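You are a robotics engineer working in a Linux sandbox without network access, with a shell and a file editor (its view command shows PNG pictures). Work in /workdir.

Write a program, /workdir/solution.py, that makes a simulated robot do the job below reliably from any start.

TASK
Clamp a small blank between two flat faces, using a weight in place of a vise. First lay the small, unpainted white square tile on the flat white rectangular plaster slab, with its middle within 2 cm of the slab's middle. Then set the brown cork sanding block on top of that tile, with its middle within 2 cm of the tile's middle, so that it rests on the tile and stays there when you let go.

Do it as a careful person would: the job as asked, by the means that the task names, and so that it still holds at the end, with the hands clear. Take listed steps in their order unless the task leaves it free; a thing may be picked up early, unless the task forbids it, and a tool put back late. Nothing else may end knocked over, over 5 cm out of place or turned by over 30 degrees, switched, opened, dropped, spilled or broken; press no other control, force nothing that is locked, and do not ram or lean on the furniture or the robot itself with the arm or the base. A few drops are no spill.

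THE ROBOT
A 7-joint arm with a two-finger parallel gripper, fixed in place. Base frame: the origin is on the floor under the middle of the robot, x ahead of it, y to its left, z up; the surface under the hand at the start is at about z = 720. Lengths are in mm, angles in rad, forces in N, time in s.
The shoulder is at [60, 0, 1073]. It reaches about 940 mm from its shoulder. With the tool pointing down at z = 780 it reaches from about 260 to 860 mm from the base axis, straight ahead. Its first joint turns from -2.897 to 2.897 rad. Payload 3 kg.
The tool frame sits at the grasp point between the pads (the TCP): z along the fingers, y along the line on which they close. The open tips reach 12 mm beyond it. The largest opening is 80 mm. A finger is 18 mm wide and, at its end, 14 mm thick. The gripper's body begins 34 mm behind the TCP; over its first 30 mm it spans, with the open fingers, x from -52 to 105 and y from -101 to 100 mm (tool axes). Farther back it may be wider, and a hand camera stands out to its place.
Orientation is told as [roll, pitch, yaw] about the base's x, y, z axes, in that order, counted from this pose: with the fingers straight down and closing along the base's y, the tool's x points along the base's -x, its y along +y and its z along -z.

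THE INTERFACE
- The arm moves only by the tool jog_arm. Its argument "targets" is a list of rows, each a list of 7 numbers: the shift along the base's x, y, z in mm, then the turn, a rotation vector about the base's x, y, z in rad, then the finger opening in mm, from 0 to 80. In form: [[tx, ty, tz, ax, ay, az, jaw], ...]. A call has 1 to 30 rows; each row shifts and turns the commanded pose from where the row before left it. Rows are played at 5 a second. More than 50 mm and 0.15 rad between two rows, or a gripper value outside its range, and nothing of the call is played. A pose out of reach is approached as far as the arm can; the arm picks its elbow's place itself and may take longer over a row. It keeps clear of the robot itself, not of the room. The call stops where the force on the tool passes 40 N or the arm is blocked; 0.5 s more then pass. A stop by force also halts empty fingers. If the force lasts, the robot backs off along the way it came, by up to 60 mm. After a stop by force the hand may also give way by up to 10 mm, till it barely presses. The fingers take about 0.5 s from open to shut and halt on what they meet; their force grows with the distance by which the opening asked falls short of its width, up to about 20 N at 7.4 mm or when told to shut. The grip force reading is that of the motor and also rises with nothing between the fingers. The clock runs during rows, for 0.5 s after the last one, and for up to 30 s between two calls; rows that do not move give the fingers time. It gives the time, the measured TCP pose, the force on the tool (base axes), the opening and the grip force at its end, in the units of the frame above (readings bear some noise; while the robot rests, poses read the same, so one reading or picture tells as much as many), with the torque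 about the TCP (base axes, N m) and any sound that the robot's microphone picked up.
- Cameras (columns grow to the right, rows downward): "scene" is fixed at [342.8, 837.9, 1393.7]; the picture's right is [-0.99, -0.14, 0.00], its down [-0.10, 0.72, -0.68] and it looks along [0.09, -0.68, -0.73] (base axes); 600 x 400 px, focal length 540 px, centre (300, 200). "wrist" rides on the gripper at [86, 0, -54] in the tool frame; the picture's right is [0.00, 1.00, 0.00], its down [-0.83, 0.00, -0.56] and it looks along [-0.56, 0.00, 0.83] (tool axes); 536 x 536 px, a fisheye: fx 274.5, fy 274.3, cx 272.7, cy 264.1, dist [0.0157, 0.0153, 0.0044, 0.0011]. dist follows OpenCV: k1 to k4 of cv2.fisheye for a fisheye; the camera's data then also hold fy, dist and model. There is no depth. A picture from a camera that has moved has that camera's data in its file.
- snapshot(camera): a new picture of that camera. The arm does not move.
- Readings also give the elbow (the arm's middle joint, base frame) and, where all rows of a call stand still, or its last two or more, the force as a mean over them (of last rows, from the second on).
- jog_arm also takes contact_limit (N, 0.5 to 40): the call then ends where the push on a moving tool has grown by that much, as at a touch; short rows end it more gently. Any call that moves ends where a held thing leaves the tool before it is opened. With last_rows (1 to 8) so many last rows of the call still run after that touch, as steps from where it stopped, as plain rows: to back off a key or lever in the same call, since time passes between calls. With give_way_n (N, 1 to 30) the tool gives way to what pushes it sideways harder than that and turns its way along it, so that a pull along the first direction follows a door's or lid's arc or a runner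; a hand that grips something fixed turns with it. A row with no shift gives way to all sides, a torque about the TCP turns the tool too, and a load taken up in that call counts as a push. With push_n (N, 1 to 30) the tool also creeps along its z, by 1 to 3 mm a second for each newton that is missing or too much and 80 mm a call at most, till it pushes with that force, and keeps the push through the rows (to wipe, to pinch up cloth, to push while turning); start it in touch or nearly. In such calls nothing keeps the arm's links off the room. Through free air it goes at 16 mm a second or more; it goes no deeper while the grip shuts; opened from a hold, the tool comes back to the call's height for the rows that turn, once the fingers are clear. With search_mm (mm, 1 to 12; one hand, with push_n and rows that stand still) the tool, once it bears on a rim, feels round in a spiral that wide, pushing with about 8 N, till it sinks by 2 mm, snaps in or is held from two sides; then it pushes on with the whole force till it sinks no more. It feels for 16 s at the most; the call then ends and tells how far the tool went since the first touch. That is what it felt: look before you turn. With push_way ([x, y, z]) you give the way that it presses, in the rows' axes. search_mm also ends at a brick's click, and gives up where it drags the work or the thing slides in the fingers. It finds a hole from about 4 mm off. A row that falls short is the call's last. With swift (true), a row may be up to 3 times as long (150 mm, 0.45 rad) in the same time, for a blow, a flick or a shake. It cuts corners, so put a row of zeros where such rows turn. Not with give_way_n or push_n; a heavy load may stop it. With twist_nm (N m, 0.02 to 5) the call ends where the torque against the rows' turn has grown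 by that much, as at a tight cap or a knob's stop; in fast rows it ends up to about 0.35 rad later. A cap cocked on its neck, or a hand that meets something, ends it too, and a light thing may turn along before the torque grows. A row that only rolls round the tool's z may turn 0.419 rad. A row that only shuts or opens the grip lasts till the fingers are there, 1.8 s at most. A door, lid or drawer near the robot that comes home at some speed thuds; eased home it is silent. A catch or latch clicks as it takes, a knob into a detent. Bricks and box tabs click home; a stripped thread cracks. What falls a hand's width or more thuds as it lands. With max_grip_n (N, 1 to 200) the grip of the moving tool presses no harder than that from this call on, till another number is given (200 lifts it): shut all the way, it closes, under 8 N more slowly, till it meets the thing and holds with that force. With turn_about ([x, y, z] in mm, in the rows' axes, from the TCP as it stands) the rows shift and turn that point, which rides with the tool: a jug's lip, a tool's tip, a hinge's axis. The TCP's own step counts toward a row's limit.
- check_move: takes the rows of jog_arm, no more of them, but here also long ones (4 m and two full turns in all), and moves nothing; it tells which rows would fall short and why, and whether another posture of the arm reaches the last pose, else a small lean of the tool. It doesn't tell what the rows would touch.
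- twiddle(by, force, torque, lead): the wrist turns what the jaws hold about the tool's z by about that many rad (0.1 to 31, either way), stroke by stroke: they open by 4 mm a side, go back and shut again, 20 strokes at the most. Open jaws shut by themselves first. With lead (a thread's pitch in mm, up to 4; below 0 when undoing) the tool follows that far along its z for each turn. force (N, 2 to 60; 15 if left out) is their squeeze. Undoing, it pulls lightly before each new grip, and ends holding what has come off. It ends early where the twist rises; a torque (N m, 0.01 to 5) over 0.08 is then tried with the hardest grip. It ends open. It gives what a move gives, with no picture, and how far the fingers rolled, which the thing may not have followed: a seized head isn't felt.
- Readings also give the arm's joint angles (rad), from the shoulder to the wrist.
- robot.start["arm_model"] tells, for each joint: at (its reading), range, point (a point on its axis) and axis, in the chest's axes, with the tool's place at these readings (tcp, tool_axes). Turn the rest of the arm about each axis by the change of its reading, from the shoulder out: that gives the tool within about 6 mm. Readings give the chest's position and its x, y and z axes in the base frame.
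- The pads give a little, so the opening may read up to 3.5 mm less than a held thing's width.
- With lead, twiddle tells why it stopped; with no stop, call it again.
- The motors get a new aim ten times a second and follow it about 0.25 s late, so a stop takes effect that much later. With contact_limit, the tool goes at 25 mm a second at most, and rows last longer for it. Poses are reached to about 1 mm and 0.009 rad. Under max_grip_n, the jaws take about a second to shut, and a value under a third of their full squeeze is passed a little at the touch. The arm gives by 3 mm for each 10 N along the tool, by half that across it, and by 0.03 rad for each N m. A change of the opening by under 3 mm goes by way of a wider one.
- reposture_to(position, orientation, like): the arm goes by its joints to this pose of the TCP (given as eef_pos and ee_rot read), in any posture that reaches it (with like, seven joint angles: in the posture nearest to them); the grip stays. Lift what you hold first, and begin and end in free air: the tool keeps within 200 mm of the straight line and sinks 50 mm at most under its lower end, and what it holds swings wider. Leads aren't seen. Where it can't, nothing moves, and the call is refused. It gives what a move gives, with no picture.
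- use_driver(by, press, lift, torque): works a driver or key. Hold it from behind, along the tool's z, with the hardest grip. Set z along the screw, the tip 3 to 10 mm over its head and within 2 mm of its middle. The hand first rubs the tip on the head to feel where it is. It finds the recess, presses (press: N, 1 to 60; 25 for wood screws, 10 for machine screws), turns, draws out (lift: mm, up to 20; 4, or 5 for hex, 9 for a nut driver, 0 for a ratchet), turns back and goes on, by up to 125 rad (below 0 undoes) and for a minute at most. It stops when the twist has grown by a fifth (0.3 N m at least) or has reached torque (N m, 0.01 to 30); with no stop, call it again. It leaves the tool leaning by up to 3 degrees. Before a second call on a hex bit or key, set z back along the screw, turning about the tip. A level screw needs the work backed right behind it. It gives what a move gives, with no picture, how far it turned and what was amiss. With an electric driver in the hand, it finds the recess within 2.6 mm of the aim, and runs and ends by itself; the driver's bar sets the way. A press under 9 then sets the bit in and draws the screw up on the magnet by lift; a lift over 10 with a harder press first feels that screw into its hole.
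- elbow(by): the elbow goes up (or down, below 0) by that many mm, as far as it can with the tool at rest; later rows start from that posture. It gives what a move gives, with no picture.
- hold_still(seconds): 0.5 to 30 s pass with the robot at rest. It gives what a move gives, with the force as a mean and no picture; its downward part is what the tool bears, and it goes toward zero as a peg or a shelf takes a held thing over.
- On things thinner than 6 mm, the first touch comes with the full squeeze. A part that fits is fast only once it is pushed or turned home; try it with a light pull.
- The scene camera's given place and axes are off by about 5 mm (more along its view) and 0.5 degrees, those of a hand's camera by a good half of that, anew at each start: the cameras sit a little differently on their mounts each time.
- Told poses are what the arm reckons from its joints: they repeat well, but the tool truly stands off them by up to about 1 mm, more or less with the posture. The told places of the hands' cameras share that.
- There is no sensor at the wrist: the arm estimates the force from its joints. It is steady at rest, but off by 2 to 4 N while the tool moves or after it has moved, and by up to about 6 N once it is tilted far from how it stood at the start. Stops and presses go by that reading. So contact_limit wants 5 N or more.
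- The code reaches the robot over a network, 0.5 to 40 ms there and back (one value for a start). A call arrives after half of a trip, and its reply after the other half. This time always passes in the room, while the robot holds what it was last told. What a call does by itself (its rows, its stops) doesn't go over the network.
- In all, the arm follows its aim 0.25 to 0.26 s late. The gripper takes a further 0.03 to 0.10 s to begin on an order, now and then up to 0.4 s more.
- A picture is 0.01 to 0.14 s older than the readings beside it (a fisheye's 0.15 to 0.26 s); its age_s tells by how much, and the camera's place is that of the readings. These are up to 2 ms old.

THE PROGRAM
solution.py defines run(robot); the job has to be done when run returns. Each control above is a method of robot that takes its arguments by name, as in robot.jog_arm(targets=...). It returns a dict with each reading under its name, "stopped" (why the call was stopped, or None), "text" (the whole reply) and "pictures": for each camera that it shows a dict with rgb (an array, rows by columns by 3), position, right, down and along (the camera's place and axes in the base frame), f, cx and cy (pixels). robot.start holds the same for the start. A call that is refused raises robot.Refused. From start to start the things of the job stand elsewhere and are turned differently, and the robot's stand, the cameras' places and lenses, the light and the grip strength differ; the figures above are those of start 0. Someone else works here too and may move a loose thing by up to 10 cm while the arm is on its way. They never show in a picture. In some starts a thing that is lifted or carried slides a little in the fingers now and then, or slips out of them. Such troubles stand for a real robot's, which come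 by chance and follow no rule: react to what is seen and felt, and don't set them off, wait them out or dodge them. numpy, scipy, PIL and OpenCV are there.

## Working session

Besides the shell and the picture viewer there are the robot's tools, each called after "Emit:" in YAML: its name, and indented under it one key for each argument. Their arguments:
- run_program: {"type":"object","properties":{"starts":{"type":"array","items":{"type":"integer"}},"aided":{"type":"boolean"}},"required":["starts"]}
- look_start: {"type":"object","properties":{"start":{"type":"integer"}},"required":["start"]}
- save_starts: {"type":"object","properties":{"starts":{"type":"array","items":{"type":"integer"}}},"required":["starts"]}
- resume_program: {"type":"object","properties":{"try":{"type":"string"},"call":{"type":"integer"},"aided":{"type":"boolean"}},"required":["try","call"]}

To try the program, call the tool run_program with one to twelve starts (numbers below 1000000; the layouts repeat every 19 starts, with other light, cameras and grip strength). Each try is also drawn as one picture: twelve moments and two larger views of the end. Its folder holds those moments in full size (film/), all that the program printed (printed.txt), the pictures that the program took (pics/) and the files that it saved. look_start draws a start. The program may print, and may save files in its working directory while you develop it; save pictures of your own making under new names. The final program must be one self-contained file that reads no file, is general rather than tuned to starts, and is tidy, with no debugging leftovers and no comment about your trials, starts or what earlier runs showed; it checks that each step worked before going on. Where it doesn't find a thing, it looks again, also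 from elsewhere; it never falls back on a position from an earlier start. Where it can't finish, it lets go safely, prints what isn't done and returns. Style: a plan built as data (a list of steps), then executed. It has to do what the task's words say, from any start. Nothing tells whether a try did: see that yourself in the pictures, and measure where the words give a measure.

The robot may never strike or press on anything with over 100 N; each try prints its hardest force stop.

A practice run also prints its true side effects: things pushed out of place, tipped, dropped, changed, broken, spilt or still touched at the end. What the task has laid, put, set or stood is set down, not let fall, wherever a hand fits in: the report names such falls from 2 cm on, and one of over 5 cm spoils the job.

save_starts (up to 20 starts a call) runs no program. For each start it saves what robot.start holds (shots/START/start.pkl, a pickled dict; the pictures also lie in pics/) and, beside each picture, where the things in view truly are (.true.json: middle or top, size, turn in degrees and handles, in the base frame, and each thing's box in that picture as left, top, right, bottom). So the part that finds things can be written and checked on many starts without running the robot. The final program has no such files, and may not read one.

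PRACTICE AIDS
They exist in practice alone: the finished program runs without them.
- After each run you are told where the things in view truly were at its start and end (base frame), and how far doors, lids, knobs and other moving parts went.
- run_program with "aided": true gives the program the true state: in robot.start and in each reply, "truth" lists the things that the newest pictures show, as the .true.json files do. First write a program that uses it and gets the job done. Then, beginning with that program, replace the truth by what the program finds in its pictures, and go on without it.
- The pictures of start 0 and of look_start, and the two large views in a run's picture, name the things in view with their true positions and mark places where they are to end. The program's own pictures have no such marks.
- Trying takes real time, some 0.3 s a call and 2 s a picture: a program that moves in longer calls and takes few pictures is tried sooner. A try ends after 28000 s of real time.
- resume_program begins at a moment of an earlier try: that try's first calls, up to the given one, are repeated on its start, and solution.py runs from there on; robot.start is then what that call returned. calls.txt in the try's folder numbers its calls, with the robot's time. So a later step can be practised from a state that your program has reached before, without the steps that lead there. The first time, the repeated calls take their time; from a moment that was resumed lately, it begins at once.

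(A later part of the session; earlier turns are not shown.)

```bash
cd /workdir; ls runs/002_start0 runs/002_start0/*/; grep -v -E "^(chest|elbow|joints allow)" runs/002_start0/printed.txt | sed "s/\['stopped.*//" | head -190
```

```text
runs/002_start0:
calls.txt
film
film.png
log.pkl
pics
printed.txt
solution.py

runs/002_start0/film/:
00_0s.png
01_3s.png
02_6s.png
03_11s.png
04_15s.png
05_20s.png
06_20s.png
07_23s.png
08_29s.png
09_29s.png
10_34s.png
11_34s.png

runs/002_start0/pics/:
000_scene.json
000_scene.png
000_wrist.json
000_wrist.png
004_wrist.json
004_wrist.png
006_wrist.json
006_wrist.png
007_scene.json
007_scene.png
009_wrist.json
009_wrist.png
010_scene.json
010_scene.png
012_wrist.json
012_wrist.png
014_wrist.json
014_wrist.png
016_wrist.json
016_wrist.png
019_wrist.json
019_wrist.png
021_wrist.json
021_wrist.png
023_wrist.json
023_wrist.png
025_wrist.json
025_wrist.png
026_scene.json
026_scene.png
028_wrist.json
028_wrist.png
030_wrist.json
030_wrist.png
033_wrist.json
033_wrist.png
035_wrist.json
035_wrist.png
036_scene.json
036_scene.png
038_wrist.json
038_wrist.png
040_wrist.json
040_wrist.png
043_wrist.json
043_wrist.png
044_scene.json
044_scene.png
046_wrist.json
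046_wrist.png
048_wrist.json
048_wrist.png
050_wrist.json
050_wrist.png
052_wrist.json
052_wrist.png
053_scene.json
053_scene.png
{'stopped': None, 'text': 'would fall short: row 2 (row 2: the arm is stretched; short by 172.0 mm and 0.0 rad; no clear posture reaches the last pose from here)', 'would fall short': 'row 2 (row 2: the arm is stretched; short by 172.0 mm and 0.0 rad; no clear posture reaches the last pose from here)', 'truth': [{'name': 'blank tile', 'centre': [680.0, 281.0, 727.0], 'size': [29.0, 28.0, 14.0], 'yaw': -138.0, 'tilt': 0, 'foot_top_z': [720.0, 734.0]}, {'name': 'plaster plaque', 'centre': [550.0, 447.0, 727.0], 'size': [130.0, 90.0, 14.0], 'yaw': 38.0, 'tilt': 0, 'foot_top_z': [720.0, 734.0]}, {'name': 'sanding block', 'centre': [373.0, 305.0, 735.0], 'size': [110.0, 62.0, 30.0], 'yaw': 125.0, 'tilt': 0, 'foot_top_z': [720.0, 750.0]}, {'name': 'casting tray', 'centre': [651.0, 56.0, 732.0], 'size': [300.0, 200.0, 25.0], 'yaw': 45.0, 'tilt': 0, 'foot_top_z': [720.0, 745.0], 'handles': [[548.0, -46.0, 742.0], [753.0, 159.0, 742.0]]}, {'name': 'paint pot cap', 'centre': [693.0, 509.0, 757.0], 'size': [31.0, 31.0, 14.0], 'yaw': 45.0, 'tilt': 0, 'foot_top_z': [750.0, 765.0]}, {'name': 'paint pot', 'centre': [693.0, 509.0, 740.0], 'size': [25.0, 25.0, 41.0], 'yaw': 45.0, 'tilt': 0, 'foot_top_z': [720.0, 761.0]}, {'name': 'blank dish', 'centre': [807.0, 196.0, 734.0], 'size': [97.0, 114.0, 28.0], 'yaw': 51.0, 'tilt': 0, 'foot_top_z': [720.0, 747.0]}, {'name': 'paint pot cap', 'centre': [764.0, 530.0, 757.0], 'size': [31.0, 31.0, 14.0], 'yaw': 75.0, 'tilt': 0, 'foot_top_z': [750.0, 765.0]}, {'name': 'paint pot', 'centre': [764.0, 530.0, 740.0], 'size': [25.0, 25.0, 41.0], 'yaw': 75.0, 'tilt': 0, 'foot_top_z': [720.0, 761.0]}], 'pictures': {}}
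{'stopped': None, 'text': 'every row is in reach', 'every row is in reach': '', 'truth': [{'name': 'blank tile', 'centre': [680.0, 281.0, 727.0], 'size': [29.0, 28.0, 14.0], 'yaw': -138.0, 'tilt': 0, 'foot_top_z': [720.0, 734.0]}, {'name': 'plaster plaque', 'centre': [550.0, 447.0, 727.0], 'size': [130.0, 90.0, 14.0], 'yaw': 38.0, 'tilt': 0, 'foot_top_z': [720.0, 734.0]}, {'name': 'sanding block', 'centre': [373.0, 305.0, 735.0], 'size': [110.0, 62.0, 30.0], 'yaw': 125.0, 'tilt': 0, 'foot_top_z': [720.0, 750.0]}, {'name': 'casting tray', 'centre': [651.0, 56.0, 732.0], 'size': [300.0, 200.0, 25.0], 'yaw': 45.0, 'tilt': 0, 'foot_top_z': [720.0, 745.0], 'handles': [[548.0, -46.0, 742.0], [753.0, 159.0, 742.0]]}, {'name': 'paint pot cap', 'centre': [693.0, 509.0, 757.0], 'size': [31.0, 31.0, 14.0], 'yaw': 45.0, 'tilt': 0, 'foot_top_z': [750.0, 765.0]}, {'name': 'paint pot', 'centre': [693.0, 509.0, 740.0], 'size': [25.0, 25.0, 41.0], 'yaw': 45.0, 'tilt': 0, 'foot_top_z': [720.0, 761.0]}, {'name': 'blank dish', 'centre': [807.0, 196.0, 734.0], 'size': [97.0, 114.0, 28.0], 'yaw': 51.0, 'tilt': 0, 'foot_top_z': [720.0, 747.0]}, {'name': 'paint pot cap', 'centre': [764.0, 530.0, 757.0], 'size': [31.0, 31.0, 14.0], 'yaw': 75.0, 'tilt': 0, 'foot_top_z': [750.0, 765.0]}, {'name': 'paint pot', 'centre': [764.0, 530.0, 740.0], 'size': [25.0, 25.0, 41.0], 'yaw': 75.0, 'tilt': 0, 'foot_top_z': [720.0, 761.0]}], 'pictures': {}}
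GO [680. 281. 850.] 0.733 80 {} 
t: 2.0
eef_pos: [679.6, 280.6, 850.5]
ee_rot: [-0.002, 0.003, 0.733]
force: [-0.8, 1.1, 1.9]
wrist_torque: [-0.29, -0.08, -0.06]
width: 80.0
grasp_force: 0.1
joint angles: [0.363, 0.674, 0.073, 1.676, -0.066, 0.796, -0.267]
dict_keys(
GO [680. 281. 780.] 0.733 46 {} 
t: 3.2
eef_pos: [680.0, 281.1, 779.4]
ee_rot: [0.002, -0.005, 0.732]
force: [0.4, -1.0, -0.8]
wrist_torque: [-0.06, 0.08, -0.12]
width: 46.1
grasp_force: 0.0
joint angles: [0.363, 0.81, 0.07, 1.649, -0.075, 0.681, -0.264]
GO [680. 281. 736.] 0.733 46 {'contact_limit': 8} 
t: 5.6
eef_pos: [679.7, 281.3, 736.2]
ee_rot: [-0.005, 0.002, 0.732]
force: [-0.2, 0.9, 1.0]
wrist_torque: [-0.24, 0.01, -0.06]
width: 46.1
grasp_force: 0.0
joint angles: [0.374, 0.904, 0.058, 1.606, -0.086, 0.634, -0.253]
GO [680. 281. 736.] 0.733 0 {} 
t: 6.9
eef_pos: [680.0, 280.1, 735.9]
ee_rot: [0.007, 0.005, 0.733]
force: [1.2, 1.3, 1.7]
wrist_torque: [-0.2, 0.15, -0.07]
width: 27.2
grasp_force: 20.4
joint angles: [0.365, 0.906, 0.066, 1.6, -0.079, 0.644, -0.264]
GO [680. 281. 780.] 0.733 0 {} 
t: 7.9
eef_pos: [680.3, 281.7, 779.7]
ee_rot: [0.002, -0.002, 0.733]
force: [0.5, 0.3, 0.3]
wrist_torque: [-0.22, 0.03, -0.13]
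width: 27.2
grasp_force: 20.7
joint angles: [0.363, 0.812, 0.072, 1.644, -0.079, 0.688, -0.26]
GO [550. 447. 800.] 0.663 0 {} 
t: 10.1
eef_pos: [550.2, 447.0, 800.0]
ee_rot: [-0.009, -0.003, 0.672]
force: [1.1, 3.1, -0.3]
wrist_torque: [-0.34, 0.21, -0.11]
width: 27.2
grasp_force: 19.7
joint angles: [0.667, 0.724, 0.08, 1.745, -0.101, 0.674, 0.134]
GO [550. 447. 760.] 0.663 0 {} 
t: 11.1
eef_pos: [549.8, 446.8, 760.3]
ee_rot: [0.005, -0.002, 0.663]
force: [-1.1, 3.1, 0.1]
wrist_torque: [-0.58, -0.06, -0.07]
width: 27.2
grasp_force: 20.0
joint angles: [0.66, 0.808, 0.084, 1.717, -0.096, 0.618, 0.134]
GO [550. 447. 744.] 0.663 0 {'contact_limit': 5} 
t: 12.3
eef_pos: [549.6, 448.0, 751.6]
ee_rot: [0.005, -0.002, 0.655]
force: [-1.4, 1.8, 1.2]
wrist_torque: [-0.34, -0.09, -0.08]
width: 27.2
grasp_force: 20.2
joint angles: [0.665, 0.829, 0.08, 1.707, -0.096, 0.609, 0.143]
stopped in row 1: the force on the tool changed by as much as was asked; the commanded pose now lies on the row's line, as far along as the tool got
GO [549.6 448.  751.6] 0.663 46 {} 
t: 13.6
eef_pos: [549.8, 447.0, 751.6]
ee_rot: [-0.004, 0.003, 0.663]
force: [-1.0, 1.6, 1.0]
wrist_torque: [-0.26, -0.11, -0.16]
width: 46.1
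grasp_force: 0.0
joint angles: [0.668, 0.829, 0.077, 1.705, -0.103, 0.616, 0.141]
GO [550. 447. 800.] 0.663 80 {} 
t: 14.6
eef_pos: [549.6, 446.9, 799.7]
ee_rot: [-0.004, 0.003, 0.663]
force: [0.8, 0.7, 0.0]
wrist_torque: [-0.14, 0.06, -0.07]
width: 80.0
grasp_force: 0.0
joint angles: [0.66, 0.726, 0.087, 1.742, -0.096, 0.682, 0.136]
GO [597.3 483.9 830. ] 0.663 80 {} 
t: 16.0
eef_pos: [597.4, 484.1, 830.4]
ee_rot: [0.005, 0.0, 0.664]
force: [-1.0, 1.0, 0.5]
wrist_torque: [-0.13, -0.12, -0.18]
width: 80.0
grasp_force: 0.1
joint angles: [0.658, 0.838, 0.094, 1.442, -0.086, 0.866, 0.113]
GO [373. 305. 830.] -0.96 80 {} 
t: 19.4
eef_pos: [373.4, 305.2, 830.3]
ee_rot: [0.007, -0.004, -0.963]
force: [0.3, 0.7, -0.5]
wrist_torque: [-0.09, 0.11, -0.12]
width: 80.0
grasp_force: 0.1
joint angles: [1.0, 0.187, -0.208, 2.606, 0.101, 0.347, 1.663]
GO [373. 305. 780.] -0.96 80 {} 
t: 20.4
eef_pos: [372.6, 304.6, 779.6]
ee_rot: [-0.006, 0.002, -0.96]
force: [0.3, 2.7, 1.0]
wrist_torque: [-0.37, 0.04, -0.08]
width: 80.0
grasp_force: 0.0
joint angles: [0.944, 0.347, -0.131, 2.571, 0.202, 0.236, 1.581]
GO [373. 305. 738.] -0.96 80 {'contact_limit': 8} 
t: 22.6
eef_pos: [373.3, 304.9, 738.8]
ee_rot: [-0.005, 0.001, -0.959]
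force: [-0.6, 1.2, 0.9]
wrist_torque: [-0.36, -0.05, -0.04]
width: 80.0
grasp_force: 0.1
joint angles: [0.892, 0.48, -0.07, 2.529, 0.244, 0.143, 1.545]
GO [373. 305. 738.] -0.96 0 {} 
t: 24.2
eef_pos: [373.6, 305.6, 738.2]
ee_rot: [0.002, -0.002, -0.96]
force: [2.4, -0.9, 3.0]
wrist_torque: [0.02, 0.16, -0.11]
width: 61.8
grasp_force: 20.2
joint angles: [0.899, 0.483, -0.075, 2.529, 0.244, 0.133, 1.55]
GO [373. 305. 800.] -0.96 0 {} 
t: 25.4
eef_pos: [372.8, 304.3, 799.1]
ee_rot: [0.002, -0.004, -0.96]
force: [-0.8, 1.3, 0.6]
wrist_torque: [-0.24, -0.05, -0.15]
width: 61.8
grasp_force: 20.4
joint angles: [0.986, 0.284, -0.178, 2.59, 0.175, 0.274, 1.607]
GO [605.2 490.1 810. ] 0.663 0 {} 
t: 28.8
eef_pos: [605.0, 490.7, 810.3]
ee_rot: [0.002, 0.005, 0.661]
force: [-0.8, 2.6, -1.5]
wrist_torque: [-0.56, -0.09, -0.12]
width: 61.8
grasp_force: 20.2
joint angles: [0.632, 0.915, 0.134, 1.361, -0.134, 0.881, 0.14]
GO [550. 447. 780.] 0.663 0 {} 
t: 30.0
eef_pos: [550.4, 447.2, 781.1]
ee_rot: [0.002, -0.002, 0.669]
force: [1.0, 2.4, -1.5]
wrist_torque: [-0.31, 0.24, -0.12]
width: 61.8
grasp_force: 20.5
joint angles: [0.616, 0.77, 0.133, 1.73, -0.15, 0.653, 0.162]
GO [550. 447. 760.] 0.663 0 {'contact_limit': 5} 
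t: 31.5
eef_pos: [550.2, 447.0, 766.6]
ee_rot: [0.002, 0.0, 0.669]
force: [-0.9, 1.3, 2.3]
wrist_torque: [-0.21, -0.21, -0.14]
width: 61.8
grasp_force: 20.0
joint angles: [0.618, 0.799, 0.129, 1.717, -0.154, 0.634, 0.164]
stopped in row 1: the force on the tool changed by as much as was asked; the commanded pose now lies on the row's line, as far along as the tool got
GO [550.2 447.  766.6] 0.663 80 {} 
t: 32.3
eef_pos: [550.0, 447.2, 766.6]
ee_rot: [-0.005, 0.005, 0.66]
force: [-1.4, 0.7, 1.1]
wrist_torque: [-0.09, -0.15, -0.08]
width: 79.7
grasp_force: 0.0
joint angles: [0.627, 0.801, 0.122, 1.714, -0.157, 0.642, 0.178]
GO [550. 447. 850.] 0.663 80 {} 
t: 33.6
eef_pos: [549.9, 446.5, 849.9]
ee_rot: [-0.002, -0.005, 0.66]
force: [0.1, 2.3, -0.4]
```

View /workdir/runs/002_start0/film.png

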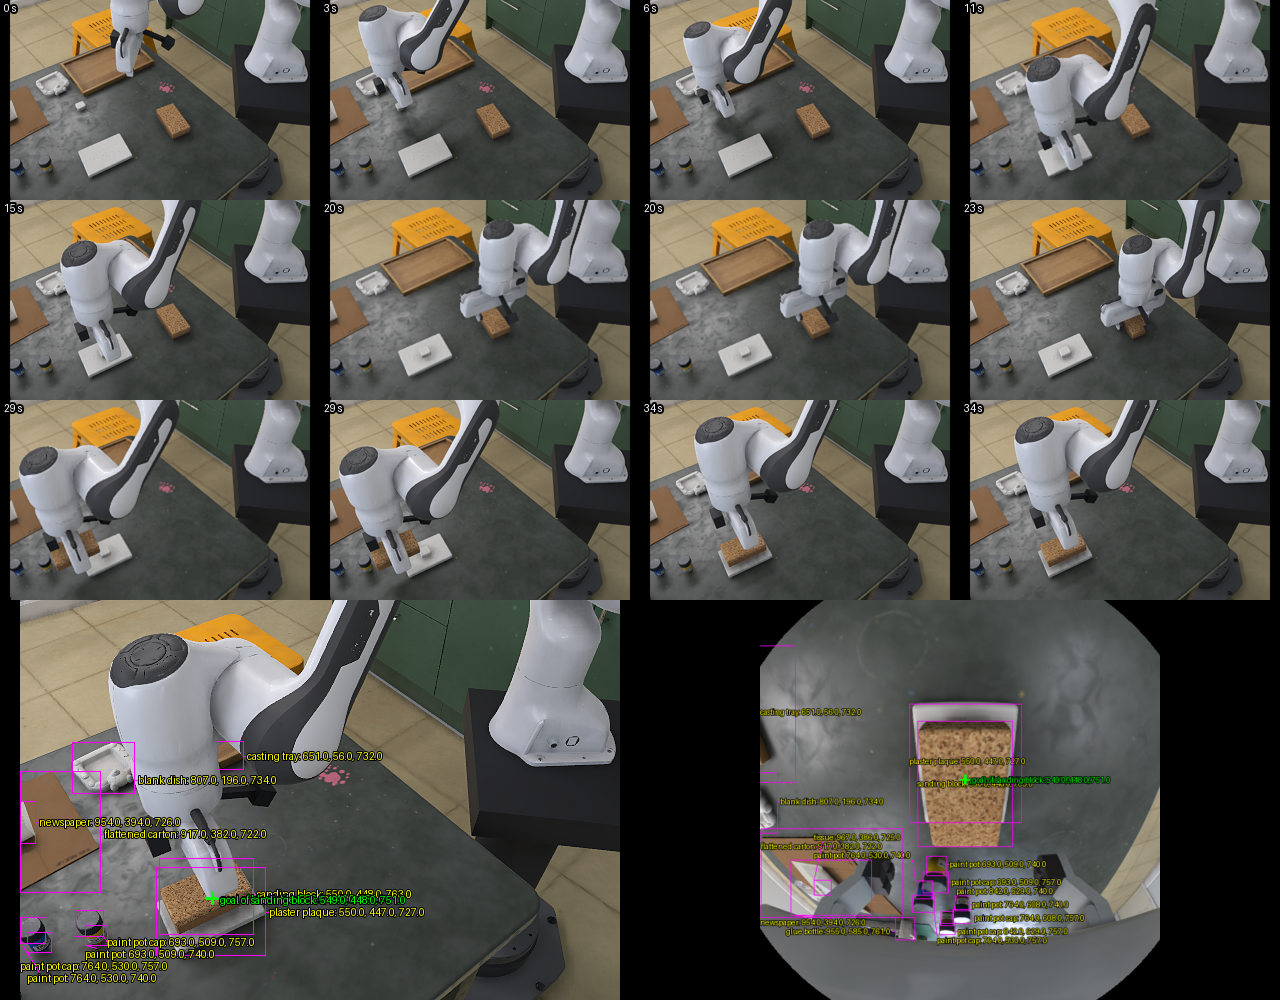

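```bash
cd /workdir; cat > dev/sheet.py <<'E'
import sys,glob,cv2,numpy as np,os
# usage: sheet.py out cols scale files...
out,cols,sc=sys.argv[1],int(sys.argv[2]),float(sys.argv[3]); fs=sys.argv[4:]
ims=[]
for f in fs:
    im=cv2.imread(f); im=cv2.resize(im,None,fx=sc,fy=sc,interpolation=cv2.INTER_AREA)
    cv2.putText(im,os.path.basename(f)[:-4],(5,18),0,0.55,(0,255,255),2); ims.append(im)
h=max(i.shape[0] for i in ims); w=max(i.shape[1] for i in ims)
ims=[cv2.copyMakeBorder(i,0,h-i.shape[0],0,w-i.shape[1],0) for i in ims]
while len(ims)%cols: ims.append(ims[0]*0)
cv2.imwrite(out,np.vstack([np.hstack(ims[i:i+cols]) for i in range(0,len(ims),cols)]))
E
python3 dev/sheet.py dev/a.png 5 0.72 $(ls runs/002_start0/pics/*wrist.png | tail -n +2)
```

```text
(no output)
```

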